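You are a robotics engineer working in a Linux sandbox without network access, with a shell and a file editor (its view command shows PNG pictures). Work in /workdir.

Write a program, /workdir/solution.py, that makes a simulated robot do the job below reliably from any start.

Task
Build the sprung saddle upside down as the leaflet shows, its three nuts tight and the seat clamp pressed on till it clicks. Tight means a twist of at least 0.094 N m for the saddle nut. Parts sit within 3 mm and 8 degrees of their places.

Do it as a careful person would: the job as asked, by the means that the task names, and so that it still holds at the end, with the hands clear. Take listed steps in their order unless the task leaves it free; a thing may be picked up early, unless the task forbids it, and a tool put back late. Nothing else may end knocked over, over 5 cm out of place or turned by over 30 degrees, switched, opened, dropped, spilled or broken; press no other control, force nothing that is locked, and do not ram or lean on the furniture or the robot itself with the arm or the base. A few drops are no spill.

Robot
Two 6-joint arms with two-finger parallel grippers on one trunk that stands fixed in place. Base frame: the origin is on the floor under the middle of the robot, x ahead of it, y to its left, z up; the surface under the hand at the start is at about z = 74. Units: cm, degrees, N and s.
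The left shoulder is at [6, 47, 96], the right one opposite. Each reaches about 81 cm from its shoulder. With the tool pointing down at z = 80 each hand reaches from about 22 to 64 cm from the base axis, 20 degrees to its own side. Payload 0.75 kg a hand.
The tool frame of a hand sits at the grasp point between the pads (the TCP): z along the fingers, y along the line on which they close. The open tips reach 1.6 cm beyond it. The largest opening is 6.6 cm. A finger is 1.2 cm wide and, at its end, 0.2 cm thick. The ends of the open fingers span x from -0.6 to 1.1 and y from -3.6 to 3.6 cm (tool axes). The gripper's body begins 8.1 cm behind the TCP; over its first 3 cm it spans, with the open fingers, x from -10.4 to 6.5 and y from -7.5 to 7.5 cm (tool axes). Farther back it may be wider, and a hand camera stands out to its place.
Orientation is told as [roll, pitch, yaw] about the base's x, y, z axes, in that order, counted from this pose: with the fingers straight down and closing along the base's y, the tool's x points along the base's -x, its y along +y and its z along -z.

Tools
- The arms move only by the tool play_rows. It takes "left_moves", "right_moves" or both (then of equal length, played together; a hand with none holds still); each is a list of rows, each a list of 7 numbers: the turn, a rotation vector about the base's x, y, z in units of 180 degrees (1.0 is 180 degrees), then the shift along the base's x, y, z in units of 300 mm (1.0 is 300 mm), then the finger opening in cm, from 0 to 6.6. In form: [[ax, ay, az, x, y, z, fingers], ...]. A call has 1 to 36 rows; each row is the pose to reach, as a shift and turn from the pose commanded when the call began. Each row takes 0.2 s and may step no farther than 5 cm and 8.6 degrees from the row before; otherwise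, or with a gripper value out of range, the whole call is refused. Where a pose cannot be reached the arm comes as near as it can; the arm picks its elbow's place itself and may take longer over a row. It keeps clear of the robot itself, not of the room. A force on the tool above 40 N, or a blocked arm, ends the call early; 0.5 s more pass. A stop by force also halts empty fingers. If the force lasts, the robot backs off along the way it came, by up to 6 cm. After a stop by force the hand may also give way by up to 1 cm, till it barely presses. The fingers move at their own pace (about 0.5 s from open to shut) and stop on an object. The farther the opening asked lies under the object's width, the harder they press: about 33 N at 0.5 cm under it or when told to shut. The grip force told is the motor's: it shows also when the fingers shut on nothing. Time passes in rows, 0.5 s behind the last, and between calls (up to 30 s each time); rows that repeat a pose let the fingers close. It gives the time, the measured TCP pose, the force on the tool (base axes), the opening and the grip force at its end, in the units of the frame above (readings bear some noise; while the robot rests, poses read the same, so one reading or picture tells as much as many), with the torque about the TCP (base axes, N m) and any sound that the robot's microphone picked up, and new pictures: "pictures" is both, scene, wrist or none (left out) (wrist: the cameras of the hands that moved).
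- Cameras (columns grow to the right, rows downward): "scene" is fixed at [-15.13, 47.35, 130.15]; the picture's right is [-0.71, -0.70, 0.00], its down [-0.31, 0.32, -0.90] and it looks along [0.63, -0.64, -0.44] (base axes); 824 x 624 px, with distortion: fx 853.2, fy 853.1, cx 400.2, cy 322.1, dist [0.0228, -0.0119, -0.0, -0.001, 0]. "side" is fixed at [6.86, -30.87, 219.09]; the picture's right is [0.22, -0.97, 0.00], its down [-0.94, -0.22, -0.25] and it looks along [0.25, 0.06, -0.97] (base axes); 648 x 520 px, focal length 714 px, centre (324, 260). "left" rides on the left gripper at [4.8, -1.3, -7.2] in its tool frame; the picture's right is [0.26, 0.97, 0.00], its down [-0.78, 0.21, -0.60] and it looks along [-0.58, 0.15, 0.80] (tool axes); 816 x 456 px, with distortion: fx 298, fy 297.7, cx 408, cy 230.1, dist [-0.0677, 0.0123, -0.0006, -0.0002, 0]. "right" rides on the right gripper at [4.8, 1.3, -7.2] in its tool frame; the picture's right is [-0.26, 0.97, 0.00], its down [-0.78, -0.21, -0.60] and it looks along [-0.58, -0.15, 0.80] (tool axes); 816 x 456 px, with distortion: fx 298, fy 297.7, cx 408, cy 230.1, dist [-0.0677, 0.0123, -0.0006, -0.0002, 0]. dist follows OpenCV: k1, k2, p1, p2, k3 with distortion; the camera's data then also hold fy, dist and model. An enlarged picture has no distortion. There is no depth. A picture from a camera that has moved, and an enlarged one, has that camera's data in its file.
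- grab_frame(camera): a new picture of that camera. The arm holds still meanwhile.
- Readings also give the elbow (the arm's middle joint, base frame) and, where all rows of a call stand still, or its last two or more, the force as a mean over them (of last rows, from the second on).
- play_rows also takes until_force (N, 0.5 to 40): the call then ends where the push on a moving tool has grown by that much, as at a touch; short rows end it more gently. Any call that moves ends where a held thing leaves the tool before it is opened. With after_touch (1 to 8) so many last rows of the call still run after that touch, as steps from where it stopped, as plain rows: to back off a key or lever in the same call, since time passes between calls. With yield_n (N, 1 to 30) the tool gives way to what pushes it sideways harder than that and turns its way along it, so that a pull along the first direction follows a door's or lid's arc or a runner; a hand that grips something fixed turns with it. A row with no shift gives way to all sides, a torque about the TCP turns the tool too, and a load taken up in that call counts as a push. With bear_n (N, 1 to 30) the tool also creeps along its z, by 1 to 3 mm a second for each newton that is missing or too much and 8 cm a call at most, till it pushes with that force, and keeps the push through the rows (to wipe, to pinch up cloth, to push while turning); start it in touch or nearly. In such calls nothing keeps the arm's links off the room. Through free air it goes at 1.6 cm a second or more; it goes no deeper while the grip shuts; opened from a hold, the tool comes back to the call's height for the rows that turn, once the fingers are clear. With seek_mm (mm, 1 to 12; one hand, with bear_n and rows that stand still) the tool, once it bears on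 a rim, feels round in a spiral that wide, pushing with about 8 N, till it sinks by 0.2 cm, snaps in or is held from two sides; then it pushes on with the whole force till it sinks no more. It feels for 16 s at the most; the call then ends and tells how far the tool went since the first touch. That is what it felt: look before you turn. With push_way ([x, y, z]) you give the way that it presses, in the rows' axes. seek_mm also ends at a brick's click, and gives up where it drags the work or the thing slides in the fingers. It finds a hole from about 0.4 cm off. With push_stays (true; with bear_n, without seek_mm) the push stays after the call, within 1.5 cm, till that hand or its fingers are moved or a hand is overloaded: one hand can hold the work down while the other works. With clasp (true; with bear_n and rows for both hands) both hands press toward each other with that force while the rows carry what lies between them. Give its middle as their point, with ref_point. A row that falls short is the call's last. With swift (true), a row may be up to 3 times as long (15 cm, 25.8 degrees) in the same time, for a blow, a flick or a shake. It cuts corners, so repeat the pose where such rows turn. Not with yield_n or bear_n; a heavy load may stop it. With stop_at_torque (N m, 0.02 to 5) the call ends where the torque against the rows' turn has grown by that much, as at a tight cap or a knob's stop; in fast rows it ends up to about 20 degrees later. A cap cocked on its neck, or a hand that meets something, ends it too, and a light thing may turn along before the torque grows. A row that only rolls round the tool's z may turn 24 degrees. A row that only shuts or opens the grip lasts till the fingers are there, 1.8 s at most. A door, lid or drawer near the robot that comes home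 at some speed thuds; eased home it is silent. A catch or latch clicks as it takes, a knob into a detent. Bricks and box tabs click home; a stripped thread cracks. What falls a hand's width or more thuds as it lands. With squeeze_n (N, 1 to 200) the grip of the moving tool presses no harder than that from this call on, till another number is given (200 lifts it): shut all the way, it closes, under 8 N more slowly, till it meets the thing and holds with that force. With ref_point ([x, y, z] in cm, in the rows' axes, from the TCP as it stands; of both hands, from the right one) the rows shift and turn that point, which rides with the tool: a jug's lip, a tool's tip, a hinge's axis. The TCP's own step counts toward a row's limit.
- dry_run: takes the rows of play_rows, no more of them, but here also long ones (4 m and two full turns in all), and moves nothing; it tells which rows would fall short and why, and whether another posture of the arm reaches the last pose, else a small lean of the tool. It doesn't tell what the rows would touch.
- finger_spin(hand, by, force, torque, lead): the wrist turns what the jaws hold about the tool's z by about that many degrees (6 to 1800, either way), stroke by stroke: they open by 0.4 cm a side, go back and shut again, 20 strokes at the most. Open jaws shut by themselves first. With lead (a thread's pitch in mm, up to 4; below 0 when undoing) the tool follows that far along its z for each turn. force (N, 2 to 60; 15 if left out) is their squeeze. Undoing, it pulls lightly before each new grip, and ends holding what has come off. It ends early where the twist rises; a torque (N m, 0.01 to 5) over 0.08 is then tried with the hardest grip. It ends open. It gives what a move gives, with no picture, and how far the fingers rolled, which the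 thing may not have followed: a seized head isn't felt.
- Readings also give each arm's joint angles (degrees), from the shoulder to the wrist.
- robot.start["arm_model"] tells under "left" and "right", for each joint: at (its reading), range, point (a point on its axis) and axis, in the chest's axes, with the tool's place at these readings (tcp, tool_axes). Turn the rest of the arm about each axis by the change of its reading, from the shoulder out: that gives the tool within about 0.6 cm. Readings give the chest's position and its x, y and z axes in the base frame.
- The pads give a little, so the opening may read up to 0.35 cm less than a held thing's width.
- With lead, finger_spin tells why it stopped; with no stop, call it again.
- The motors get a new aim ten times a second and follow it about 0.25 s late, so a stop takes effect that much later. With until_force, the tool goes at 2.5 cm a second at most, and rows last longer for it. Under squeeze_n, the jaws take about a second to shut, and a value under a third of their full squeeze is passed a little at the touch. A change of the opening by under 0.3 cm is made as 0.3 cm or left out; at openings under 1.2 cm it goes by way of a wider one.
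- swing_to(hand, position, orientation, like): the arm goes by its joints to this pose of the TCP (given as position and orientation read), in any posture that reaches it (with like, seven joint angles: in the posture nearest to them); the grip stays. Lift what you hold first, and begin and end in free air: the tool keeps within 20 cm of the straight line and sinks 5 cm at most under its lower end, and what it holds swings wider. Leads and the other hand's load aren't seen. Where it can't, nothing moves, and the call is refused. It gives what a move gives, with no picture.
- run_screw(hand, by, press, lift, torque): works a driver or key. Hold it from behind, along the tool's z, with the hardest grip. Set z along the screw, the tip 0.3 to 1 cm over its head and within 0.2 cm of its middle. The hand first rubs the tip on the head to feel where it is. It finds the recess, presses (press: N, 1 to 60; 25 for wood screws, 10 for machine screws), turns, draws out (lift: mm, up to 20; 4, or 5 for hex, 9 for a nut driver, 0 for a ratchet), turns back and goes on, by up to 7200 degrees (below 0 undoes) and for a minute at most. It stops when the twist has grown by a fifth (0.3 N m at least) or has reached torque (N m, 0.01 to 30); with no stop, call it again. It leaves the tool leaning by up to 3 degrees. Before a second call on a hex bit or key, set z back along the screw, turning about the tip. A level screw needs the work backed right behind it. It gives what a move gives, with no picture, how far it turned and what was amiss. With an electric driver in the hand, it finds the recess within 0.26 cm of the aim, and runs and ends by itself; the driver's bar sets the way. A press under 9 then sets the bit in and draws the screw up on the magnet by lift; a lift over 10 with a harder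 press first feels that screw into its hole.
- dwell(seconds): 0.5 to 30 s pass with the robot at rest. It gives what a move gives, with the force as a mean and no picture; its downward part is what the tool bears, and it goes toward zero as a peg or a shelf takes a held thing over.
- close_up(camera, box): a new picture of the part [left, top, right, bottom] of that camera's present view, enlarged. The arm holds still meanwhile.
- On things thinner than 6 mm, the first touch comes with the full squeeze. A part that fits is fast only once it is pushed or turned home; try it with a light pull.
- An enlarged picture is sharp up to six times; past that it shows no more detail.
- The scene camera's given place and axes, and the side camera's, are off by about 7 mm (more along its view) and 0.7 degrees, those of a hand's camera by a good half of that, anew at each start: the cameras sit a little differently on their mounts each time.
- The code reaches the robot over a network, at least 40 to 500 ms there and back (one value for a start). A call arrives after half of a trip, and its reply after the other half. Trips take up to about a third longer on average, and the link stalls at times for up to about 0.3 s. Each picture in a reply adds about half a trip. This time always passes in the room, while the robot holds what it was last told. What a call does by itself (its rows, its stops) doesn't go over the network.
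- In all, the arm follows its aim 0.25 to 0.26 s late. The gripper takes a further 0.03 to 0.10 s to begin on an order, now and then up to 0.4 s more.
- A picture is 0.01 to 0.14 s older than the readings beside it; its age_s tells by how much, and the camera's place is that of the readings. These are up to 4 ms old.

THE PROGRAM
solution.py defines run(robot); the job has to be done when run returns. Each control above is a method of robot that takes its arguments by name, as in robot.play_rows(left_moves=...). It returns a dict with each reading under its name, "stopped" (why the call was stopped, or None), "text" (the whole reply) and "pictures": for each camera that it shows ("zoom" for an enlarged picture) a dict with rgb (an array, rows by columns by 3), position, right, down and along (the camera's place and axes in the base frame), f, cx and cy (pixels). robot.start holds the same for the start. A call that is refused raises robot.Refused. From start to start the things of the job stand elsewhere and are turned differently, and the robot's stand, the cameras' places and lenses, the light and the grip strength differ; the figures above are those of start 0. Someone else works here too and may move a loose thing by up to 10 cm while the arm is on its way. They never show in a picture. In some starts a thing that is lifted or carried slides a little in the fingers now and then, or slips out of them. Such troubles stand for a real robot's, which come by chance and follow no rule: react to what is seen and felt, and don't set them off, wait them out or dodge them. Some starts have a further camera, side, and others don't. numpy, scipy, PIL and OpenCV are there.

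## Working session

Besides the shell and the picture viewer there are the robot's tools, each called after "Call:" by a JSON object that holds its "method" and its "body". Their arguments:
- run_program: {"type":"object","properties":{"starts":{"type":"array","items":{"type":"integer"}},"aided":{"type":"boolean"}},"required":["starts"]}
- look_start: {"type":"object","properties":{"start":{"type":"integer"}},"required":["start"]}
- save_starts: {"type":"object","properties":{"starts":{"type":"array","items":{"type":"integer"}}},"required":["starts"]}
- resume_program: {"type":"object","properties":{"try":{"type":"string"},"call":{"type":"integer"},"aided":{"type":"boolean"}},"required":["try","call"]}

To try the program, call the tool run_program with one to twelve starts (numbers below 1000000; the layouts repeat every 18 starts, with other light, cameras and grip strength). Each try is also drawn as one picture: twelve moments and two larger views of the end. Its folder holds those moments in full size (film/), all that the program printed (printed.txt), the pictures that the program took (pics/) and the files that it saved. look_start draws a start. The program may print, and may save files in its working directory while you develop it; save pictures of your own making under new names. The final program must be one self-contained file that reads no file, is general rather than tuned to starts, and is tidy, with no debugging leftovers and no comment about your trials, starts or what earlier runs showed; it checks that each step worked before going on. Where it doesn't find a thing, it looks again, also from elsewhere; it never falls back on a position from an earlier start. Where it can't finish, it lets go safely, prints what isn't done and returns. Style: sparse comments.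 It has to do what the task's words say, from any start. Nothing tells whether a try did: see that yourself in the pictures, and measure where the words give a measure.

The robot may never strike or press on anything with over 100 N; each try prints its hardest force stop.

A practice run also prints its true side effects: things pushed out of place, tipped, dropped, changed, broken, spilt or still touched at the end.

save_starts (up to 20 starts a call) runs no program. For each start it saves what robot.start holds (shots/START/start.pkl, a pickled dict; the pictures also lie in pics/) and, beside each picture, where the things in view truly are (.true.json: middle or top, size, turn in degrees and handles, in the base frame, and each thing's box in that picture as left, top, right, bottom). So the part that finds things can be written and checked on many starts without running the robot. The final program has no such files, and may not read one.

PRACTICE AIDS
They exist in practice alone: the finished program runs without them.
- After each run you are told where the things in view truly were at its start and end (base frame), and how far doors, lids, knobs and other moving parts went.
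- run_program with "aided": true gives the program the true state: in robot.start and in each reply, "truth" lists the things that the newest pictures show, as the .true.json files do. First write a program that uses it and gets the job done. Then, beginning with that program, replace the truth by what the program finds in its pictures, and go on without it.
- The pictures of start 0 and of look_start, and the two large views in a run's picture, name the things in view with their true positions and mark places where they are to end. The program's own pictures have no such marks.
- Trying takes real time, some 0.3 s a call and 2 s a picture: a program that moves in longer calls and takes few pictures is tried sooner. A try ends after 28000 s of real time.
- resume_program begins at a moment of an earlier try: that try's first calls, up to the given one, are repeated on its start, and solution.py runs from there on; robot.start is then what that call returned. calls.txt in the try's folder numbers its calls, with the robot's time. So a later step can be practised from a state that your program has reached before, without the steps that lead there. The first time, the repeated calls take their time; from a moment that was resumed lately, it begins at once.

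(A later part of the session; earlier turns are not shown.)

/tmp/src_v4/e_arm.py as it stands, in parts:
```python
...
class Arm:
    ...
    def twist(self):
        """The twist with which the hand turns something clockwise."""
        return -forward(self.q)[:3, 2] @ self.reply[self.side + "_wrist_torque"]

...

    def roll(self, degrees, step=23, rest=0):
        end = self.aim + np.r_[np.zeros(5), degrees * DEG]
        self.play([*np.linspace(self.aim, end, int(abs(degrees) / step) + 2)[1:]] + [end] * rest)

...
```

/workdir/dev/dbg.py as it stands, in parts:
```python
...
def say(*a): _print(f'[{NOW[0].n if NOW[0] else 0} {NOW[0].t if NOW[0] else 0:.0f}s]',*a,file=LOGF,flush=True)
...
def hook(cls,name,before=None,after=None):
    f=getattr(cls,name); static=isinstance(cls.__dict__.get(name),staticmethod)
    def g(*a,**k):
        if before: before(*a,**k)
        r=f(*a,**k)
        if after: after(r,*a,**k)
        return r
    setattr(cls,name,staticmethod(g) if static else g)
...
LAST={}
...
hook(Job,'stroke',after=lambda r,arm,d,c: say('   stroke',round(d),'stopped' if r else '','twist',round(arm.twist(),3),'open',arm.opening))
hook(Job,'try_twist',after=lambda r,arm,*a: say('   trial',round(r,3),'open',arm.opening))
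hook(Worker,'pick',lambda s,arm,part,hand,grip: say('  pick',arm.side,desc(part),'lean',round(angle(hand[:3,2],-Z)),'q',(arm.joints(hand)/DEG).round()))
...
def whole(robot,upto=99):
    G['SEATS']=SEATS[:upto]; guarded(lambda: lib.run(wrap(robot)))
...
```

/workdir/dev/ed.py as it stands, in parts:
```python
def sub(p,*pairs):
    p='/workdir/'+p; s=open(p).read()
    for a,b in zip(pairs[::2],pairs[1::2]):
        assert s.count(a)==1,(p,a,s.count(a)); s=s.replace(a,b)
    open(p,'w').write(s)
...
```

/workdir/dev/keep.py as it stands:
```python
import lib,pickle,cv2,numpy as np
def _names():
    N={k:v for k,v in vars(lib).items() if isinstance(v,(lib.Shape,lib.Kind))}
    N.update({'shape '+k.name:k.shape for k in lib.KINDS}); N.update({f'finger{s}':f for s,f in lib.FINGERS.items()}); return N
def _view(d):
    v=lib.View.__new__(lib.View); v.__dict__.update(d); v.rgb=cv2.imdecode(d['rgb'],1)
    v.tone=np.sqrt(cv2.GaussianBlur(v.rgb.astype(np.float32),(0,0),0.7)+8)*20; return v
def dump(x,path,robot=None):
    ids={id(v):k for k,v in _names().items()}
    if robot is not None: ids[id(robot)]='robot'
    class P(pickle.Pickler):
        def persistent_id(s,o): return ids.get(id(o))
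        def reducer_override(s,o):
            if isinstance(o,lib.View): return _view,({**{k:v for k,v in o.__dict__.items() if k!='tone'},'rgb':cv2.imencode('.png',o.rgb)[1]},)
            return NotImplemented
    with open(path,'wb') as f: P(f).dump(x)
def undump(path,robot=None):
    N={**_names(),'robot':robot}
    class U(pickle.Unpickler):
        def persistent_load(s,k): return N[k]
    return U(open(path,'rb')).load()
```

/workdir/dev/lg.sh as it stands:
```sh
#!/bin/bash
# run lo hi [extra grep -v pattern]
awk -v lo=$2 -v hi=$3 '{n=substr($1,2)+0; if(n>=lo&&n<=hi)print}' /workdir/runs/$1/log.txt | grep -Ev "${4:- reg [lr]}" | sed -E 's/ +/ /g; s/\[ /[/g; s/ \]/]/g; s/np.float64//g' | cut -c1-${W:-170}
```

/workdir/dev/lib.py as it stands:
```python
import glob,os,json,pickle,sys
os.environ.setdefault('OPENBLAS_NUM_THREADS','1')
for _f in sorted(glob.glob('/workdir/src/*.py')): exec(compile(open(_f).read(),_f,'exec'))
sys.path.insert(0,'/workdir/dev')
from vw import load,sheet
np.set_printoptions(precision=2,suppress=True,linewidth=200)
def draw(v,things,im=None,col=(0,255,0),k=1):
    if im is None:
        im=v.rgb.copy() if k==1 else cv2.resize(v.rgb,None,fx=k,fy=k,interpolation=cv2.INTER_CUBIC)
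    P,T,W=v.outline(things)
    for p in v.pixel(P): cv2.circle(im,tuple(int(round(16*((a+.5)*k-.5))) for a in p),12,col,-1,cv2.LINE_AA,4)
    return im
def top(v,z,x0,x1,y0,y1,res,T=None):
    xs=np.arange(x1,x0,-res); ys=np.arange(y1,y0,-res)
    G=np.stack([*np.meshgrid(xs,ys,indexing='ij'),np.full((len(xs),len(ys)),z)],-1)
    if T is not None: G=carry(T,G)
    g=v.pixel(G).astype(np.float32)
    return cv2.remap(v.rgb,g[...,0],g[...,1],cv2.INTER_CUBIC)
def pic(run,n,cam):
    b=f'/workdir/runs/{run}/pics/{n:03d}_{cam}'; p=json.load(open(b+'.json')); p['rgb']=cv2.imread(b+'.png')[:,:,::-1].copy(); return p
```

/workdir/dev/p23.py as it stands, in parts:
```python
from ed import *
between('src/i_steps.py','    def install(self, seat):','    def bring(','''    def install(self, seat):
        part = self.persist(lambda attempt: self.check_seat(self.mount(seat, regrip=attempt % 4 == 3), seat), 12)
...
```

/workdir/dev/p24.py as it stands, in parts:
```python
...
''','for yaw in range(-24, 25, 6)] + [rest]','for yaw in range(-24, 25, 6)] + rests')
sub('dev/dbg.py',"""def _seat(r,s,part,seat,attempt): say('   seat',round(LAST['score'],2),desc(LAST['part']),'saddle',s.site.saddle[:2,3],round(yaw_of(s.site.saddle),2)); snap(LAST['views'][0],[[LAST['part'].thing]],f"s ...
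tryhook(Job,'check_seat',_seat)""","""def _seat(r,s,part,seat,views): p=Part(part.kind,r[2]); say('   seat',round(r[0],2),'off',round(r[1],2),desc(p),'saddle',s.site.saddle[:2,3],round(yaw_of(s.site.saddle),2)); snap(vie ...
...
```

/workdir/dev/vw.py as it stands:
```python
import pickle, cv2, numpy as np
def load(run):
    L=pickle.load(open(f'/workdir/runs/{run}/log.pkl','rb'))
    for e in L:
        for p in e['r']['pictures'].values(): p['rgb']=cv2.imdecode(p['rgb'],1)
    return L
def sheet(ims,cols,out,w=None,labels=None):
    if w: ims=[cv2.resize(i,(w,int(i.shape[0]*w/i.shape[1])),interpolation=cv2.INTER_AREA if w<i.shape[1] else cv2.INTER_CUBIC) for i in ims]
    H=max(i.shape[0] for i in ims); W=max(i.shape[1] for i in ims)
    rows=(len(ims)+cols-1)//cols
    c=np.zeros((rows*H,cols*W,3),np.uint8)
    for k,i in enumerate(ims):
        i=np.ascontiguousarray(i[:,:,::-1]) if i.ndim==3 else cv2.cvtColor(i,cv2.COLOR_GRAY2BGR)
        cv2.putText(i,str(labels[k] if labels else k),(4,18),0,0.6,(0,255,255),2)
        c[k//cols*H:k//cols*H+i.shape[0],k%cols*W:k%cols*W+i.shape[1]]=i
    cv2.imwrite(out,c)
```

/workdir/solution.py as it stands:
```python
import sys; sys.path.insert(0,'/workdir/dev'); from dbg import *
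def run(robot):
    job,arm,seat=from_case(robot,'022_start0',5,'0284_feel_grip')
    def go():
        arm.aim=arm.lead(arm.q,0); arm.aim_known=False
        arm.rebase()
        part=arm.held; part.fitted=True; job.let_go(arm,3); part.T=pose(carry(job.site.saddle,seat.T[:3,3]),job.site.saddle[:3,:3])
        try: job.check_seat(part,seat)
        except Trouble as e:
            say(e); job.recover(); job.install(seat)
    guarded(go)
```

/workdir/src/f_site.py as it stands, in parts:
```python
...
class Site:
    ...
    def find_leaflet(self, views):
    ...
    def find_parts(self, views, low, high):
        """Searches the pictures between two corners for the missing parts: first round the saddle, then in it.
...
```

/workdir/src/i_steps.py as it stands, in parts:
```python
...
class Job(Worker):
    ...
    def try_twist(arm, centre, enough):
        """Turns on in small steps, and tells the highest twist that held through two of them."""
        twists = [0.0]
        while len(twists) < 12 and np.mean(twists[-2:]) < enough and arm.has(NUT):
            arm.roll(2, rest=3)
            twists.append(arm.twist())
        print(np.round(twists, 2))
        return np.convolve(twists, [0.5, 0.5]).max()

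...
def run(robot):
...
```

```bash
cd /workdir; dev/lg.sh 027_start0 258 430 | head -70
```

```text
[289 494s] seat 0.58 off 1.5 rail frame [-1.1 0.83 84.13] yaw 0 tilt 4.7 err [0. 0.03 0.13] yaw -90.0 tilt 5 saddle [-0.24 -0.17] 0.17
[292 498s] seat 0.6 off 1.55 rail frame [-1.1 0.83 84.15] yaw 0 tilt 4.9 err [0. 0.03 0.15] yaw -90.0 tilt 5 saddle [-0.23 -0.16] 0.23
[295 502s] seat 0.62 off 1.54 rail frame [-1.1 0.84 84.15] yaw 0 tilt 4.9 err [0. 0.04 0.15] yaw -90.0 tilt 5 saddle [-0.24 -0.15] 0.15
[295 502s] the rail frame is not home
[295 502s] recover
[299 509s] CHECKPOINT 5 rail frame cpu 3
[301 509s] pick right rail frame [-1.1 0.84 84.15] yaw 0 tilt 4.9 err [0. 0.04 0.15] yaw -90.0 tilt 5 lean 5 q [33. 32. 81. 1. 73. 31.]
[304 511s] sight 0.63 sight rail frame [-1.09 0.85 84.14] yaw 0 tilt 4.9 err [0.01 0.05 0.14] yaw -90.0 tilt 5
[305 515s] settled 1 [[-0.5, 0.2, -1.1]]
[306 516s] settled 1 [[0.0, 0.2, -0.4]]
[311 522s] grip 0.71 open 5.04 at [0.34 -0.01 0.96] rail frame [-1.05 0.8 87.07] yaw -0 tilt 4.9 err [-0.05 -0. 0.07] yaw -90.0 tilt 5
[315 525s] grip 0.7 open 5.04 at [0.35 -0.01 0.96] rail frame [-1.12 0.77 86.9] yaw 0 tilt 0.1 err [-0.02 -0.03 0.1] yaw -90.0 tilt 0
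[315 525s] aim thread [0.11 3.62] [1.8, 1.6, -1.9]
[317 530s] settled 2 [[-0.2, -0.6, -0.5], [-0.0, -0.6, -0.1], [-0.1, -0.9, -0.0]]
[319 530s] grip 0.68 open 5.04 at [0.35 -0.01 0.96] rail frame [-1.11 0.68 85.88] yaw 0 tilt 0.3 err [-0.01 -0.02 0.08] yaw -90.0 tilt 0
[319 530s] aim thread [0.2 2.61] [1.2, -0.2, -2.8]
[321 534s] settled 2 [[0.0, -0.1, -1.3], [0.2, -0.1, -1.4], [0.0, -0.3, -0.8]]
[322 540s] wriggled 0.1 [-0.6 -0.1 -1.1]
[324 540s] grip 0.68 open 5.04 at [0.35 -0.01 0.97] rail frame [-1.09 0.79 84.55] yaw 0 tilt 1.9 err [0.01 -0.01 0.05] yaw -90.0 tilt 2
[324 540s] aim thread [0.13 1.53] [1.2, 1.4, -2.2]
[325 546s] wriggled 0.13 [0.1 0.3 -1.8]
[327 546s] grip 0.67 open 5.04 at [0.35 -0.01 0.97] rail frame [-1.07 0.79 84.] yaw 0 tilt 0.5 err [-0.07 -0.01 0.1] yaw -90.0 tilt 1
[327 546s] aim thread [0.08 0.77] [3.7, 1.4, -1.8]
[330 549s] grip 0.67 open 5.04 at [0.35 -0.01 0.97] rail frame [-1.09 0.79 83.57] yaw 0 tilt 0.3 err [-0.09 -0.01 0.07] yaw -90.0 tilt 1
[330 549s] aim lower [0.08 0.31] [-2.9, -1.2, -3.8]
[334 554s] seat 0.7 off 0.07 rail frame [-1.04 0.81 83.31] yaw -0 tilt 0.3 err [-0.04 0.01 0.11] yaw -90.0 tilt 0 saddle [-0.22 -0.16] 0.15
[334 554s] END cpu 6
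```

```bash
cd /workdir/dev; python - <<'EOF'
from ed import *
sub('src/i_steps.py','''        print(np.round(twists, 2))
''','')
sub('src/e_arm.py','def roll(self, degrees, step=23, rest=0):','def roll(self, degrees, rest=0):','int(abs(degrees) / step) + 2','int(abs(degrees) / 23) + 2')
sub('dev/dbg.py',"hook(Job,'try_twist',after=lambda r,arm,*a: say('   trial',round(r,3),'open',arm.opening))",
"""hook(Arm,'roll',after=lambda r,arm,*a,**k: LAST.setdefault('tw',[]).append(arm.twist()))
hook(Job,'try_twist',lambda *a: LAST.update(tw=[]),lambda r,arm,*a: say('   trial',round(r,3),np.round(LAST['tw'],2),'open',arm.opening))""")
EOF
cat > build.sh <<'EOF'
#!/bin/bash
cat /workdir/src/*.py > /workdir/solution.py; python -m py_compile /workdir/solution.py && wc -l /workdir/solution.py
EOF
cat > devload.sh <<'EOF'
#!/bin/bash
printf "import sys; sys.path.insert(0,'/workdir/dev'); from dbg import *\ndef run(robot): whole(robot)\n" > /workdir/solution.py
EOF
chmod +x build.sh devload.sh; ./build.sh; awk 'length>120' ../solution.py | wc -l
```

```text
1977 /workdir/solution.py
17
```

Call:
{"method": "run_program", "body": {"starts": [182,186]}}

```text
start 182: the program ran to its end; ended at 1877 s after 1098 calls; force stops 0; side effects: none; picture: runs/028_start182/film.png
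truly, at the start (base frame, cm): spring cushion middle [47.8, 25.6, 74.4], turned -10.0 degrees; coil spring middle [49.3, 19.4, 77.4], turned 103.0 degrees; saddle washer middle [41.0, 17.0, 75.8], turned -90.0 degrees; spring cushion middle [48.6, 6.9, 75.3], turned 32.0 degrees; coil spring middle [55.7, 8.7, 77.4], turned -90.0 degrees; saddle washer middle [41.0, 11.5, 75.8], turned -90.0 degrees; nose spacer middle [30.7, 7.3, 76.4], turned 20.0 degrees; rail frame middle [49.3, -40.6, 74.9], turned 10.0 degrees; saddle nut middle [34.0, 17.0, 76.0], turned -90.0 degrees; saddle nut middle [34.0, 11.5, 76.0], turned -90.0 degrees; saddle nut middle [34.0, 6.0, 76.0], turned -90.0 degrees; seat clamp middle [30.6, -29.1, 76.4], turned -51.0 degrees; saddle top middle [44.1, -11.0, 80.5], turned -90.0 degrees; saddle board middle [44.5, -12.0, 76.4], turned -90.0 degrees; saddle leaflet middle [73.8, -12.4, 87.3], turned -96.0 degrees
truly, at the end (base frame, cm): spring cushion middle [51.1, -5.3, 78.9], turned 63.0 degrees; coil spring middle [51.1, -16.9, 81.8], turned 44.0 degrees; saddle washer middle [51.1, -5.3, 84.9], turned 3.0 degrees; spring cushion middle [51.1, -16.9, 78.9], turned -25.0 degrees; coil spring middle [51.1, -5.3, 81.8], turned -78.0 degrees; saddle washer middle [51.1, -16.9, 84.9], turned -166.0 degrees; nose spacer middle [35.1, -11.1, 80.0], turned 8.0 degrees; rail frame middle [43.2, -11.1, 83.2], turned -90.0 degrees; saddle nut middle [35.1, -11.2, 82.3], turned 90.0 degrees; saddle nut middle [51.2, -16.9, 85.3], turned 168.0 degrees; saddle nut middle [51.1, -5.3, 85.3], turned 99.0 degrees; seat clamp middle [43.8, -11.1, 85.7], turned -90.0 degrees
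done: cushion on the right stud
done: cushion on the left stud
done: spring on the right stud
done: spring on the left stud
the spacer is not where it was
done: spacer on the nose stud
done: rail frame
done: washer on the right stud
done: washer on the left stud
the fingers missed the nut
the fingers do not get round the nut
nut on the left stud: tightened with 0.16 N m
done: nut on the left stud
nut on the right stud: tightened with 0.15 N m
done: nut on the right stud
nut on the nose stud: tightened with 0.16 N m
done: nut on the nose stud
done: seat clamp

start 186: the program ran to its end; ended at 1295 s after 819 calls; force stops 0; side effects: none; picture: runs/028_start186/film.png
truly, at the start (base frame, cm): spring cushion middle [38.7, 22.7, 74.4], turned 96.0 degrees; coil spring middle [51.9, 19.8, 75.8], turned 4.0 degrees; saddle washer middle [36.0, 12.0, 75.8], turned -90.0 degrees; spring cushion middle [45.7, -2.0, 75.3], turned 177.0 degrees; coil spring middle [50.7, 3.7, 77.4], turned -90.0 degrees; saddle washer middle [36.0, 6.5, 75.8], turned -90.0 degrees; nose spacer middle [37.3, -2.6, 76.4], turned -113.0 degrees; rail frame middle [42.8, -45.9, 75.0], turned 178.0 degrees; saddle nut middle [29.0, 12.0, 76.0], turned -90.0 degrees; saddle nut middle [29.0, 6.5, 76.0], turned -90.0 degrees; saddle nut middle [29.0, 1.0, 76.0], turned -90.0 degrees; seat clamp middle [29.5, -29.5, 76.6], turned -90.0 degrees; saddle top middle [39.1, -16.0, 80.5], turned -90.0 degrees; saddle board middle [39.5, -17.0, 76.4], turned -90.0 degrees; saddle leaflet middle [67.1, -15.6, 87.3], turned -91.0 degrees
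truly, at the end (base frame, cm): spring cushion middle [46.1, -10.2, 78.9], turned -55.0 degrees; coil spring middle [46.1, -10.2, 81.8], turned -80.0 degrees; saddle washer middle [46.1, -10.1, 84.9], turned -109.0 degrees; spring cushion middle [46.0, -21.8, 78.9], turned -93.0 degrees; coil spring middle [46.0, -21.7, 81.8], turned -149.0 degrees; saddle washer middle [46.0, -21.7, 84.9], turned -106.0 degrees; nose spacer middle [30.1, -15.8, 80.0], turned -97.0 degrees; rail frame middle [38.1, -15.8, 83.2], turned -91.0 degrees; saddle nut middle [30.1, -15.8, 82.3], turned -39.0 degrees; saddle nut middle [46.0, -21.8, 85.3], turned -137.0 degrees; saddle nut middle [46.1, -10.2, 85.3], turned -143.0 degrees; seat clamp middle [38.7, -15.9, 85.7], turned -90.0 degrees
done: cushion on the right stud
the left hand does not get to its place
done: cushion on the left stud
the spring is not where it was
done: spring on the right stud
done: spring on the left stud
done: spacer on the nose stud
done: rail frame
done: washer on the right stud
done: washer on the left stud
nut on the left stud: tightened with 0.16 N m
done: nut on the left stud
nut on the right stud: tightened with 0.17 N m
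done: nut on the right stud
nut on the nose stud: tightened with 0.15 N m
done: nut on the nose stud
done: seat clamp
```

```bash
cd /workdir; ls runs | tail -3
```

```text
027_start0
028_start182
028_start186
```

```bash
cd /workdir/runs; cp ../solution.py /tmp/solution_safe1.py; cp ../solution.py ../dev/solution_safe1.py; for r in 028_start182 028_start186 022_start0 022_start1 022_start3 022_start4 022_start7 022_start11; do echo $r $(ls $r/pics/*.png | wc -l) pics; stat -c '%y' $(ls -tr $r/pics/*.png | sed -n '1p;$p') $r/film.png | cut -c12-19 | tr '\n' ' '; [ -f $r/ck_0.pkl ] && stat -c '%y' $r/ck_0.pkl $r/ck_11.pkl | cut -c12-19 | tr '\n' ' '; echo; done; df -h /workdir | tail -1; uptime
```

```text
028_start182 326 pics
00:00:00 00:00:00 00:00:00 
028_start186 276 pics
00:00:00 00:00:00 00:00:00 
022_start0 366 pics
00:00:00 00:00:00 00:00:00 13:54:15 
022_start1 232 pics
00:00:00 00:00:00 00:00:00 13:54:39 14:37:38 
022_start3 354 pics
00:00:00 00:00:00 00:00:00 13:53:50 15:05:14 
022_start4 262 pics
00:00:00 00:00:00 00:00:00 13:53:57 14:44:04 
022_start7 302 pics
00:00:00 00:00:00 00:00:00 13:54:04 14:48:17 
022_start11 334 pics
00:00:00 00:00:00 00:00:00 13:55:06 15:02:55 
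/dev/vda        252G  7.1G   75G   9% /
 17:21:46 up  9:43,  0 users,  load average: 0.00, 0.02, 0.00stat: cannot statx '022_start0/ck_11.pkl': No such file or directory
```

```bash
cd /workdir/dev; free -m; cat > m1.py <<'EOF'
from lib import *
from keep import undump
import resource,time
print('base',resource.getrusage(0).ru_maxrss/1024)
f=sorted(glob.glob('/workdir/runs/022_start3/views_*.pkl'),key=lambda f:int(f.split('_')[-1][:-4]))[0]
views,low,high,s=undump(f); print(len(views),resource.getrusage(0).ru_maxrss/1024)
s.find_leaflet(views); print(resource.getrusage(0).ru_maxrss/1024)
s.find_parts(views,low,high); print(resource.getrusage(0).ru_maxrss/1024,time.process_time())
EOF
python m1.py; du -sh ../runs/022_start3 ../runs/028_start182
```

```text
               total        used        free      shared  buff/cache   available
Mem:            3984         324        3696          13         174        3659
Swap:              0           0           0
base 96.62890625
12 174.25
285.13671875
288.0234375 22.052380462
378M	../runs/022_start3
142M	../runs/028_start182
```

View /workdir/runs/028_start182/film.png

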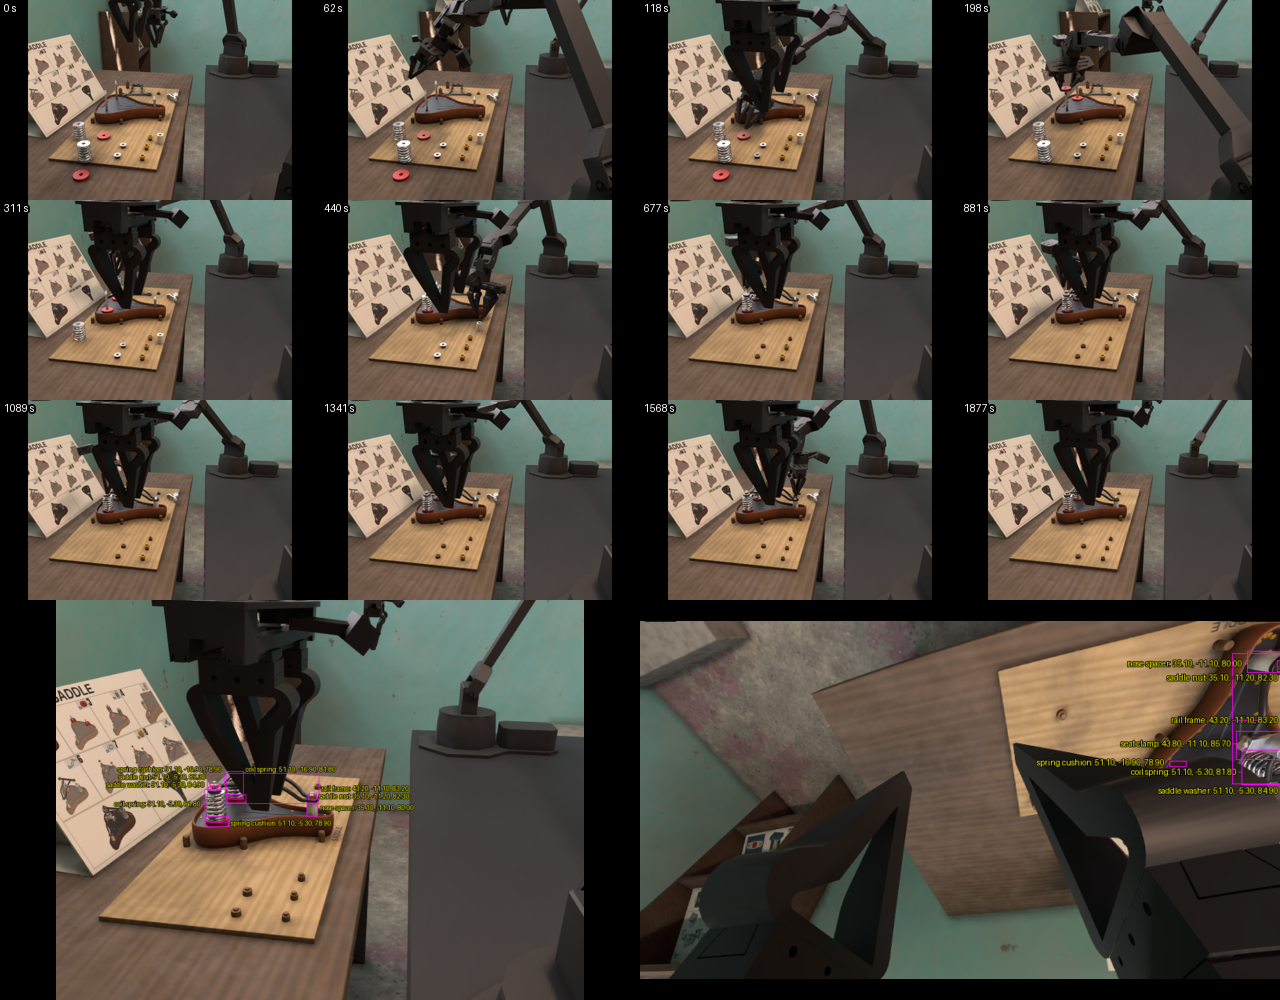

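View /workdir/start0/pics/000_side.png

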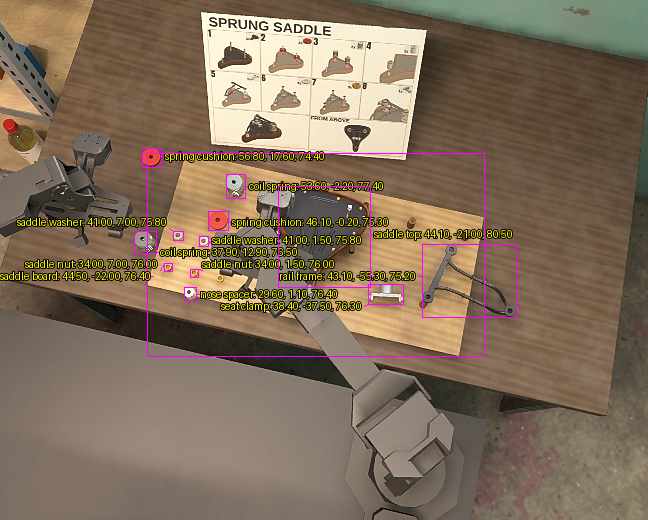

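```bash
cd /workdir; ls start0 start0/pics shots | head -40; python -c "
import json,glob
f=glob.glob('shots/0/pics/*side*.true.json')+glob.glob('shots/0/pics/*.true.json')
d=json.load(open(f[0])); print(f[0]); 
for t in (d if isinstance(d,list) else d.get('things',d)): print(t)
" | cut -c1-330 | tail -8; for r in 1 3 4 7 11; do echo; echo -n "$r: "; grep -h " seat [0-9]" runs/022_start$r/log.txt | sed -E 's/.*saddle //' | tr '\n' ';' | sed -E 's/ +/ /g'; done
```

```text
shots:
0
1
10
11
12
13
14
15
16
17
2
3
4
5
6
7
8
9

start0:
pics

start0/pics:
000_left.json
000_left.png
000_right.json
000_right.png
000_scene.json
000_scene.png
000_side.json
000_side.png
{'name': 'nose spacer', 'centre': [29.6, 1.1, 76.4], 'size': [2.0, 2.0, 3.0], 'yaw': 64.0, 'tilt': 0, 'foot_top_z': [74.9, 77.9], 'box': [184, 287, 196, 300]}
{'name': 'rail frame', 'centre': [43.1, -55.3, 75.2], 'size': [14.0, 18.4, 3.8], 'yaw': -15.0, 'tilt': 7, 'foot_top_z': [71.9, 78.4], 'box': [422, 244, 516, 317]}
{'name': 'saddle nut', 'centre': [34.0, 7.0, 76.0], 'size': [1.3, 1.5, 0.6], 'yaw': -90.0, 'tilt': 0, 'foot_top_z': [75.7, 76.3], 'box': [164, 263, 172, 271]}
{'name': 'saddle nut', 'centre': [34.0, 1.5, 76.0], 'size': [1.3, 1.5, 0.6], 'yaw': -90.0, 'tilt': 0, 'foot_top_z': [75.7, 76.3], 'box': [190, 269, 198, 277]}
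{'name': 'saddle nut', 'centre': [34.0, -4.0, 76.0], 'size': [1.3, 1.5, 0.6], 'yaw': -90.0, 'tilt': 0, 'foot_top_z': [75.7, 76.3]}
{'name': 'seat clamp', 'centre': [38.4, -37.5, 76.3], 'size': [7.0, 2.9, 3.5], 'yaw': 100.0, 'tilt': 90, 'foot_top_z': [74.9, 77.8], 'box': [368, 284, 403, 304]}
{'name': 'saddle top', 'centre': [44.1, -21.0, 80.5], 'size': [19.9, 24.9, 11.2], 'yaw': -90.0, 'tilt': 0, 'foot_top_z': [74.9, 86.1], 'box': [278, 186, 370, 287]}
{'name': 'saddle board', 'centre': [44.5, -22.0, 76.4], 'size': [65.0, 30.0, 4.9], 'yaw': -90.0, 'tilt': 0, 'foot_top_z': [74.0, 78.9], 'box': [147, 153, 484, 356]}

1: [-0. -0.02] 0.03;[0.01 0.13] 0.46;[0.01 0.1 ] 0.47;[-0.03 0.19] 1.09;[-0.05 0.15] 1.26;[-0.08 0.12] 1.17;[-0.06 0.13] 1.26;[-0.08 0.14] 1.1;[-0.07 0.11] 1.25;[-0.38 0. ] 0.27;[-0.04 -0.04] -0.02;[ 0.2 -0.2] -0.06;
3: [-0.05 0.02] 0.07;[-0.06 0.14] 0.29;[-0.12 0.09] -0.02;[-0.13 0.14] 0.11;[-0.08 0.09] 0.61;[-0.05 0.03] 0.63;[-0.07 0.05] 0.65;[-0.05 0.1 ] 0.46;[-0.09 0.11] 0.57;[0.21 0.36] 1.51;[-0.2 -0.03] -1.24;[-0.5 0.01] -0.12;
4: [-0.06 -0.05] -0.48;[-0.07 -0.07] -0.63;[-0.05 -0.04] -1.46;[-0.1 -0.08] -0.89;[-0.15 -0.05] -1.43;[-0.15 -0.05] -1.26;[-0.14 -0.04] -1.22;[-0.12 -0.02] -1.39;[-0.15 -0.06] -0.89;[-0.44 0.07] -0.35;[-0.17 -0.02] -0.94;[-0.45 -0.09] 0.4;
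7: [-0.01 -0.07] -0.29;[-0. 0.17] 1.38;[-0.15 0.15] 0.61;[-0.13 0.14] 0.77;[-0.18 0.08] 1.09;[-0.21 0.03] 1.19;[-0.33 -0.06] 0.21;[-0.28 -0.02] 0.18;[-0.34 0.01] 0.4;[-0.44 0.06] -0.36;[-0.39 -0.03] -0.38;[-0.24 -0.16] -0.03;
11: [-0.07 -0.09] -0.48;[-0.12 -0.13] -0.18;[-0.14 -0.14] -0.37;[-0.26 -0.09] 0.35;[-0.27 -0.05] 0.26;[-0.25 -0.06] 0.33;[-0.27 -0.07] 0.41;[-0.27 -0.06] 0.24;[-0.16 -0.02] 0.87;[-0.29 0.05] -0.53;[-0.17 -0.04] -1.03;[0.03 0.04] -1.51;
```

Call:
{"method": "run_program", "body": {"starts": [368,369,370,372,373,374,375,376,377], "aided": true}}

```text
start 368: the program ran to its end; ended at 1969 s after 1265 calls; force stops 0; side effects: none; picture: runs/029_start368/film.png
truly, at the start (base frame, cm): spring cushion middle [52.6, 15.1, 75.3], turned 11.0 degrees; coil spring middle [39.6, 19.8, 76.5], turned 135.0 degrees; saddle washer middle [46.0, 12.0, 75.8], turned -90.0 degrees; spring cushion middle [54.2, 1.5, 75.3], turned 0.0 degrees; coil spring middle [59.9, -0.6, 77.4], turned 104.0 degrees; saddle washer middle [46.0, 6.5, 75.8], turned -90.0 degrees; nose spacer middle [31.7, -17.7, 75.0], turned -89.0 degrees; rail frame middle [43.8, -44.5, 75.4], turned -71.0 degrees; saddle nut middle [39.0, 12.0, 76.0], turned -90.0 degrees; saddle nut middle [39.0, 6.5, 76.0], turned -90.0 degrees; saddle nut middle [39.0, 1.0, 76.0], turned -90.0 degrees; seat clamp middle [39.5, -29.5, 76.6], turned -90.0 degrees; saddle top middle [49.1, -16.0, 80.5], turned -90.0 degrees; saddle board middle [49.5, -17.0, 76.4], turned -90.0 degrees
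truly, at the end (base frame, cm): spring cushion middle [57.6, -10.6, 78.9], turned -66.0 degrees; coil spring middle [57.2, -22.1, 81.8], turned 43.0 degrees; saddle washer middle [57.7, -10.5, 84.9], turned 19.0 degrees; spring cushion middle [57.2, -22.1, 78.9], turned 42.0 degrees; coil spring middle [57.6, -10.6, 81.8], turned 101.0 degrees; saddle washer middle [57.2, -22.1, 84.9], turned -96.0 degrees; nose spacer middle [41.4, -15.7, 80.0], turned 39.0 degrees; rail frame middle [49.5, -16.0, 83.2], turned -92.0 degrees; saddle nut middle [41.4, -15.7, 82.3], turned 129.0 degrees; saddle nut middle [57.6, -10.5, 85.3], turned 98.0 degrees; saddle nut middle [57.1, -22.1, 85.3], turned -153.0 degrees; seat clamp middle [39.8, -29.3, 76.6], turned -90.0 degrees
85s] >> the right arm stopped in row 6 (right hand): the held thing left the tool; the commanded pose is now the measured one
[546 786s] >> the nut did not go on
[687 1009s] >> the fingers missed the nut
[819 1218s] >> nut on the left stud: tightened with 0.14 N m
[924 1416s] >> the fingers missed the nut
[955 1458s] >> nut on the right stud: tightened with 0.18 N m
[1077 1697s] >> the fingers do not get round the nut
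[1104 1736s] >> the fingers do not get round the nut
[1131 1774s] >> the fingers do not get round the nut
[1158 1811s] >> the fingers do not get round the nut
[1188 1853s] >> the fingers do not get round the nut
[1215 1892s] >> the fingers do not get round the nut
[1243 1931s] >> the fingers do not get round the nut
[1261 1959s] >> the fingers do not get round the nut
[1261 1959s] >> gave up (the fingers do not get round the nut); not done: nut on the nose stud, seat clamp

start 369: the program ran to its end; ended at 1430 s after 839 calls; force stops 0; side effects: none; picture: runs/029_start369/film.png
truly, at the start (base frame, cm): spring cushion middle [57.0, 17.6, 74.4], turned -76.0 degrees; coil spring middle [41.4, 21.1, 75.7], turned -179.0 degrees; saddle washer middle [41.0, 12.0, 75.8], turned -90.0 degrees; spring cushion middle [54.8, 9.5, 75.3], turned 161.0 degrees; coil spring middle [53.6, 3.3, 77.4], turned -15.0 degrees; saddle washer middle [41.0, 6.5, 75.8], turned -90.0 degrees; nose spacer middle [43.2, -1.7, 76.4], turned -117.0 degrees; rail frame middle [44.1, -44.9, 75.1], turned -170.0 degrees; saddle nut middle [34.0, 12.0, 76.0], turned -90.0 degrees; saddle nut middle [34.0, 6.5, 76.0], turned -90.0 degrees; saddle nut middle [34.0, 1.0, 76.0], turned -90.0 degrees; seat clamp middle [32.2, -36.2, 76.3], turned 98.0 degrees; saddle top middle [44.1, -16.0, 80.5], turned -90.0 degrees; saddle board middle [44.5, -17.0, 76.4], turned -90.0 degrees
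truly, at the end (base frame, cm): spring cushion middle [51.0, -21.9, 78.9], turned -90.0 degrees; coil spring middle [51.1, -10.3, 81.8], turned 11.0 degrees; saddle washer middle [51.1, -10.2, 84.9], turned -137.0 degrees; spring cushion middle [51.1, -10.3, 78.9], turned 101.0 degrees; coil spring middle [51.0, -21.9, 81.8], turned -75.0 degrees; saddle washer middle [51.1, -21.8, 84.9], turned -136.0 degrees; nose spacer middle [35.0, -16.0, 80.0], turned -118.0 degrees; rail frame middle [43.1, -16.0, 83.2], turned -90.0 degrees; saddle nut middle [35.1, -16.0, 82.3], turned -166.0 degrees; saddle nut middle [51.1, -21.9, 85.3], turned -165.0 degrees; saddle nut middle [51.1, -10.3, 85.3], turned -142.0 degrees; seat clamp middle [43.7, -16.0, 85.7], turned 90.0 degrees
[535 869s] >> nut on the left stud: tightened with 0.16 N m
[651 1099s] >> nut on the right stud: tightened with 0.15 N m
[774 1339s] >> nut on the nose stud: tightened with 0.16 N m

start 370: the program ran to its end; ended at 1396 s after 810 calls; force stops 0; side effects: none; picture: runs/029_start370/film.png
truly, at the start (base frame, cm): spring cushion middle [45.9, 12.7, 75.3], turned -52.0 degrees; coil spring middle [38.2, 23.6, 76.5], turned 162.0 degrees; saddle washer middle [36.0, 12.0, 75.8], turned -90.0 degrees; spring cushion middle [43.7, -1.4, 75.3], turned 26.0 degrees; coil spring middle [51.0, 1.1, 77.4], turned 136.0 degrees; saddle washer middle [36.0, 6.5, 75.8], turned -90.0 degrees; nose spacer middle [26.4, -3.6, 76.4], turned -107.0 degrees; rail frame middle [43.3, -49.6, 74.9], turned -8.0 degrees; saddle nut middle [29.0, 12.0, 76.0], turned -90.0 degrees; saddle nut middle [29.0, 6.5, 76.0], turned -90.0 degrees; saddle nut middle [29.0, 1.0, 76.0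], turned -90.0 degrees; seat clamp middle [30.3, -38.4, 76.3], turned -115.0 degrees; saddle top middle [39.1, -16.0, 80.5], turned -90.0 degrees; saddle board middle [39.5, -17.0, 76.4], turned -90.0 degrees; saddle leaflet middle [66.8, -5.6, 87.3], turned -91.0 degrees
truly, at the end (base frame, cm): spring cushion middle [46.4, -10.0, 78.9], turned 8.0 degrees; coil spring middle [46.4, -10.0, 81.8], turned -51.0 degrees; saddle washer middle [46.4, -10.0, 84.9], turned -152.0 degrees; spring cushion middle [46.3, -21.6, 78.9], turned -5.0 degrees; coil spring middle [46.3, -21.6, 81.8], turned 166.0 degrees; saddle washer middle [46.3, -21.6, 84.9], turned -101.0 degrees; nose spacer middle [30.4, -15.7, 80.0], turned -93.0 degrees; rail frame middle [38.4, -15.8, 83.2], turned -90.0 degrees; saddle nut middle [30.4, -15.7, 82.3], turned -8.0 degrees; saddle nut middle [46.3, -21.6, 85.3], turned 178.0 degrees; saddle nut middle [46.4, -10.0, 85.3], turned -135.0 degrees; seat clamp middle [39.0, -15.8, 85.7], turned -90.0 degrees
[472 760s] >> nut on the left stud: tightened with 0.15 N m
[597 1003s] >> nut on the right stud: tightened with 0.16 N m
[722 1266s] >> nut on the nose stud: tightened with 0.18 N m
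[777 1346s] >> the seat clamp did not go on

start 372: the program ran to its end; ended at 1220 s after 794 calls; force stops 0; side effects: none; picture: runs/029_start372/film.png
truly, at the start (base frame, cm): spring cushion middle [47.9, 17.8, 74.4], turned 123.0 degrees; coil spring middle [38.2, 15.5, 76.5], turned -168.0 degrees; saddle washer middle [41.0, 7.0, 75.8], turned -90.0 degrees; spring cushion middle [42.6, -7.3, 75.3], turned -17.0 degrees; coil spring middle [55.1, 0.4, 77.4], turned 83.0 degrees; saddle washer middle [41.0, 1.5, 75.8], turned -90.0 degrees; nose spacer middle [31.8, -7.2, 76.4], turned 12.0 degrees; rail frame middle [49.1, -51.5, 75.4], turned -87.0 degrees; saddle nut middle [34.0, 7.0, 76.0], turned -90.0 degrees; saddle nut middle [34.0, 1.5, 76.0], turned -90.0 degrees; saddle nut middle [34.0, -4.0, 76.0], turned -90.0 degrees; seat clamp middle [31.3, -40.2, 76.3], turned 112.0 degrees; saddle top middle [44.1, -21.0, 80.5], turned -90.0 degrees; saddle board middle [44.5, -22.0, 76.4], turned -90.0 degrees; saddle leaflet middle [74.8, -13.6, 87.3], turned -80.0 degrees
truly, at the end (base frame, cm): spring cushion middle [51.1, -15.2, 78.9], turned 62.0 degrees; coil spring middle [51.1, -15.2, 81.8], turned 101.0 degrees; saddle washer middle [51.1, -15.1, 84.9], turned -163.0 degrees; spring cushion middle [51.1, -26.8, 78.9], turned -47.0 degrees; coil spring middle [51.1, -26.8, 81.8], turned -10.0 degrees; saddle washer middle [51.1, -26.8, 84.9], turned -106.0 degrees; nose spacer middle [35.1, -20.9, 80.0], turned 42.0 degrees; rail frame middle [43.1, -20.9, 83.2], turned -90.0 degrees; saddle nut middle [35.1, -20.9, 82.3], turned -154.0 degrees; saddle nut middle [51.1, -26.8, 85.3], turned -168.0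 degrees; saddle nut middle [51.1, -15.2, 85.3], turned -148.0 degrees; seat clamp middle [43.7, -20.9, 85.7], turned -90.0 degrees; saddle board middle [44.4, -22.0, 76.4], turned -90.0 degrees; saddle top middle [43.6, -21.0, 80.5], turned -90.0 degrees
[479 689s] >> nut on the left stud: tightened with 0.15 N m
[604 908s] >> nut on the right stud: tightened with 0.18 N m
[725 1129s] >> nut on the nose stud: tightened with 0.16 N m

start 373: the program ran to its end; ended at 1482 s after 974 calls; force stops 0; side effects: none; picture: runs/029_start373/film.png
truly, at the start (base frame, cm): spring cushion middle [40.2, 26.7, 74.4], turned -171.0 degrees; coil spring middle [47.9, 16.2, 77.4], turned 7.0 degrees; saddle washer middle [41.0, 17.0, 75.8], turned -90.0 degrees; spring cushion middle [48.0, 8.7, 75.3], turned -90.0 degrees; coil spring middle [57.4, 4.4, 77.4], turned -79.0 degrees; saddle washer middle [41.0, 11.5, 75.8], turned -90.0 degrees; nose spacer middle [41.0, 6.0, 76.4], turned -90.0 degrees; rail frame middle [46.9, -38.7, 75.8], turned 85.0 degrees; saddle nut middle [34.0, 17.0, 76.0], turned -90.0 degrees; saddle nut middle [34.0, 11.5, 76.0], turned -90.0 degrees; saddle nut middle [34.0, 6.0, 76.0], turned -90.0 degrees; seat clamp middle [34.5, -24.5, 76.6], turned -90.0 degrees; saddle top middle [44.1, -11.0, 80.5], turned -90.0 degrees; saddle board middle [44.5, -12.0, 76.4], turned -90.0 degrees; saddle leaflet middle [73.4, -9.4, 87.3], turned -86.0 degrees
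truly, at the end (base frame, cm): spring cushion middle [51.8, -17.2, 78.9], turned 68.0 degrees; coil spring middle [51.8, -17.2, 81.8], turned -48.0 degrees; saddle washer middle [51.9, -5.6, 84.9], turned 1.0 degrees; spring cushion middle [51.9, -5.7, 78.9], turned -167.0 degrees; coil spring middle [51.9, -5.7, 81.8], turned -80.0 degrees; saddle washer middle [51.8, -17.2, 84.9], turned -73.0 degrees; nose spacer middle [35.9, -11.2, 80.0], turned -45.0 degrees; rail frame middle [43.9, -11.3, 83.2], turned -91.0 degrees; saddle nut middle [35.9, -11.3, 82.3], turned 59.0 degrees; saddle nut middle [51.8, -17.3, 85.3], turned -136.0 degrees; saddle nut middle [51.9, -5.7, 85.3], turned 113.0 degrees; seat clamp middle [44.5, -11.3, 85.7], turned -91.0 degrees
[165 261s] >> the left arm stopped in row 6 (left hand): the held thing left the tool; the commanded pose is now the measured one
[633 906s] >> nut on the left stud: tightened with 0.16 N m
[750 1111s] >> nut on the right stud: tightened with 0.17 N m
[887 1374s] >> the fingers do not get round the nut
[905 1402s] >> the fingers do not get round the nut
[933 1433s] >> nut on the nose stud: tightened with 0.18 N m

start 374: the program ran to its end; ended at 1520 s after 984 calls; force stops 0; side effects: none; picture: runs/029_start374/film.png
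truly, at the start (base frame, cm): spring cushion middle [59.9, 19.2, 75.2], turned -94.0 degrees; coil spring middle [35.0, 27.7, 76.5], turned -85.0 degrees; saddle washer middle [41.0, 17.0, 75.8], turned -90.0 degrees; spring cushion middle [45.4, 10.8, 75.3], turned 2.0 degrees; coil spring middle [55.7, 8.7, 77.4], turned -90.0 degrees; saddle washer middle [41.0, 11.5, 75.8], turned -90.0 degrees; nose spacer middle [27.0, 1.7, 75.0], turned 89.0 degrees; rail frame middle [44.0, -42.6, 75.6], turned 74.0 degrees; saddle nut middle [34.0, 17.0, 76.0], turned -90.0 degrees; saddle nut middle [34.0, 11.5, 76.0], turned -90.0 degrees; saddle nut middle [34.0, 6.0, 76.0], turned -90.0 degrees; seat clamp middle [34.5, -24.5, 76.6], turned -90.0 degrees; saddle top middle [44.1, -11.0, 80.5], turned -90.0 degrees; saddle board middle [44.5, -12.0, 76.4], turned -90.0 degrees; saddle leaflet middle [71.5, -10.5, 87.3], turned -90.0 degrees
truly, at the end (base frame, cm): spring cushion middle [51.9, -5.7, 78.9], turned -145.0 degrees; coil spring middle [51.6, -17.3, 81.8], turned -146.0 degrees; saddle washer middle [52.0, -5.6, 84.9], turned 172.0 degrees; spring cushion middle [51.7, -17.3, 78.9], turned -44.0 degrees; coil spring middle [51.9, -5.7, 81.8], turned -137.0 degrees; saddle washer middle [51.7, -17.2, 84.9], turned -106.0 degrees; nose spacer middle [35.8, -11.1, 80.0], turned -95.0 degrees; rail frame middle [43.8, -11.3, 83.2], turned -91.0 degrees; saddle nut middle [35.8, -11.1, 82.3], turned 122.0 degrees; saddle nut middle [51.7, -17.3, 85.3], turned -8.0 degrees; saddle nut middle [51.9, -5.7, 85.3], turned -123.0 degrees; seat clamp middle [44.4, -11.3, 85.7], turned -92.0 degrees
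[637 926s] >> nut on the left stud: tightened with 0.15 N m
[803 1206s] >> nut on the right stud: tightened with 0.15 N m
[937 1460s] >> nut on the nose stud: tightened with 0.19 N m

start 375: the program ran to its end; ended at 1326 s after 804 calls; force stops 0; side effects: none; picture: runs/029_start375/film.png
truly, at the start (base frame, cm): spring cushion middle [51.2, 13.4, 75.3], turned 70.0 degrees; coil spring middle [47.5, 24.8, 76.5], turned -156.0 degrees; saddle washer middle [36.0, 12.0, 75.8], turned -90.0 degrees; spring cushion middle [41.7, 3.7, 75.3], turned 1.0 degrees; coil spring middle [50.2, -0.1, 77.4], turned -166.0 degrees; saddle washer middle [36.0, 6.5, 75.8], turned -90.0 degrees; nose spacer middle [32.3, 1.0, 76.4], turned -113.0 degrees; rail frame middle [43.4, -50.8, 74.9], turned -12.0 degrees; saddle nut middle [29.0, 12.0, 76.0], turned -90.0 degrees; saddle nut middle [29.0, 6.5, 76.0], turned -90.0 degrees; saddle nut middle [29.0, 1.0, 76.0], turned -90.0 degrees; seat clamp middle [29.5, -29.5, 76.6], turned -90.0 degrees; saddle top middle [39.1, -16.0, 80.5], turned -90.0 degrees; saddle board middle [39.5, -17.0, 76.4], turned -90.0 degrees; saddle leaflet middle [70.0, -13.9, 87.3], turned -100.0 degrees
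truly, at the end (base frame, cm): spring cushion middle [46.9, -10.7, 78.9], turned -20.0 degrees; coil spring middle [47.0, -10.7, 81.8], turned 159.0 degrees; saddle washer middle [46.9, -10.6, 84.9], turned -106.0 degrees; spring cushion middle [46.8, -22.3, 78.9], turned -29.0 degrees; coil spring middle [46.9, -22.2, 81.8], turned -121.0 degrees; saddle washer middle [46.8, -22.2, 84.9], turned -134.0 degrees; nose spacer middle [30.9, -16.2, 80.0], turned -83.0 degrees; rail frame middle [38.9, -16.3, 83.2], turned -91.0 degrees; saddle nut middle [30.9, -16.3, 82.3], turned 13.0 degrees; saddle nut middle [46.8, -22.2, 85.3], turned -136.0 degrees; saddle nut middle [47.0, -10.6, 85.3], turned -132.0 degrees; seat clamp middle [39.5, -16.3, 85.7], turned -91.0 degrees
[523 812s] >> nut on the left stud: tightened with 0.15 N m
[636 1027s] >> nut on the right stud: tightened with 0.15 N m
[753 1258s] >> nut on the nose stud: tightened with 0.18 N m

start 376: the program ran to its end; ended at 1306 s after 858 calls; force stops 0; side effects: none; picture: runs/029_start376/film.png
truly, at the start (base frame, cm): spring cushion middle [50.0, 6.8, 75.3], turned 156.0 degrees; coil spring middle [54.3, 14.9, 76.5], turned -76.0 degrees; saddle washer middle [36.0, 7.0, 75.8], turned -90.0 degrees; spring cushion middle [42.8, 4.3, 75.3], turned -21.0 degrees; coil spring middle [47.7, -6.5, 77.4], turned -177.0 degrees; saddle washer middle [36.0, 1.5, 75.8], turned -90.0 degrees; nose spacer middle [43.4, -7.6, 76.4], turned 84.0 degrees; rail frame middle [44.8, -55.3, 74.9], turned -12.0 degrees; saddle nut middle [29.0, 7.0, 76.0], turned -90.0 degrees; saddle nut middle [29.0, 1.5, 76.0], turned -90.0 degrees; saddle nut middle [29.0, -4.0, 76.0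], turned -90.0 degrees; seat clamp middle [44.2, -37.7, 76.3], turned -91.0 degrees; saddle top middle [39.1, -21.0, 80.5], turned -90.0 degrees; saddle board middle [39.5, -22.0, 76.4], turned -90.0 degrees; saddle leaflet middle [66.5, -15.8, 87.3], turned -90.0 degrees
truly, at the end (base frame, cm): spring cushion middle [47.2, -15.6, 78.9], turned 124.0 degrees; coil spring middle [47.2, -15.6, 81.8], turned -139.0 degrees; saddle washer middle [47.2, -15.6, 84.9], turned -103.0 degrees; spring cushion middle [46.8, -27.2, 78.9], turned -98.0 degrees; coil spring middle [46.9, -27.2, 81.8], turned 166.0 degrees; saddle washer middle [46.9, -27.1, 84.9], turned -138.0 degrees; nose spacer middle [31.1, -20.9, 80.0], turned 143.0 degrees; rail frame middle [39.1, -21.2, 83.2], turned -92.0 degrees; saddle nut middle [31.0, -20.9, 82.3], turned -169.0 degrees; saddle nut middle [46.9, -27.2, 85.3], turned -158.0 degrees; saddle nut middle [47.2, -15.6, 85.3], turned -123.0 degrees; seat clamp middle [39.7, -21.2, 85.7], turned -92.0 degrees; saddle top middle [39.5, -21.2, 80.5], turned -92.0 degrees; saddle board middle [39.6, -22.0, 76.4], turned -90.0 degrees
[508 730s] >> nut on the left stud: tightened with 0.16 N m
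[630 945s] >> nut on the right stud: tightened with 0.16 N m
[750 1169s] >> nut on the nose stud: tightened with 0.16 N m

start 377: the program ran to its end; ended at 1533 s after 974 calls; force stops 0; side effects: none; picture: runs/029_start377/film.png
truly, at the start (base frame, cm): spring cushion middle [58.2, 16.6, 75.3], turned -90.0 degrees; coil spring middle [32.4, 25.0, 76.5], turned 29.0 degrees; saddle washer middle [41.0, 17.0, 75.8], turned -90.0 degrees; spring cushion middle [46.3, 6.3, 75.3], turned -25.0 degrees; coil spring middle [58.0, 3.4, 77.4], turned 141.0 degrees; saddle washer middle [41.0, 11.5, 75.8], turned -90.0 degrees; nose spacer middle [27.4, 13.7, 75.0], turned 85.0 degrees; rail frame middle [39.4, -40.7, 75.4], turned -64.0 degrees; saddle nut middle [34.0, 17.0, 76.0], turned -90.0 degrees; saddle nut middle [34.0, 11.5, 76.0], turned -90.0 degrees; saddle nut middle [34.0, 6.0, 76.0], turned -90.0 degrees; seat clamp middle [34.5, -24.5, 76.6], turned -90.0 degrees; saddle top middle [44.1, -11.0, 80.5], turned -90.0 degrees; saddle board middle [44.5, -12.0, 76.4], turned -90.0 degrees; saddle leaflet middle [74.3, -12.0, 87.3], turned -88.0 degrees
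truly, at the end (base frame, cm): spring cushion middle [51.8, -5.7, 78.9], turned -61.0 degrees; coil spring middle [51.7, -17.2, 81.8], turned -17.0 degrees; saddle washer middle [51.8, -5.6, 84.9], turned -9.0 degrees; spring cushion middle [51.7, -17.2, 78.9], turned -70.0 degrees; coil spring middle [51.8, -5.7, 81.8], turned 170.0 degrees; saddle washer middle [51.7, -17.2, 84.9], turned -159.0 degrees; nose spacer middle [35.7, -11.3, 80.0], turned -72.0 degrees; rail frame middle [43.8, -11.4, 83.2], turned -91.0 degrees; saddle nut middle [35.8, -11.3, 82.3], turned -30.0 degrees; saddle nut middle [51.7, -17.2, 85.3], turned -153.0 degrees; saddle nut middle [51.8, -5.6, 85.3], turned -130.0 degrees; seat clamp middle [44.4, -11.4, 85.7], turned -91.0 degrees
[93 160s] >> the cushion is not where it was
[112 190s] >> the cushion is not where it was
[232 359s] >> the spring is not where it was
[549 804s] >> the fingers missed the nut
[565 830s] >> the fingers missed the nut
[658 976s] >> nut on the left stud: tightened with 0.15 N m
[787 1206s] >> nut on the right stud: tightened with 0.17 N m
[924 1466s] >> nut on the nose stud: tightened with 0.15 N m
```

```bash
sort -k2 -n /tmp/mem.log | head -3; awk 'NR%40==0' /tmp/mem.log; pkill -f "seq 1 600"
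```

```text
bash: line 214: setsid: command not found
```

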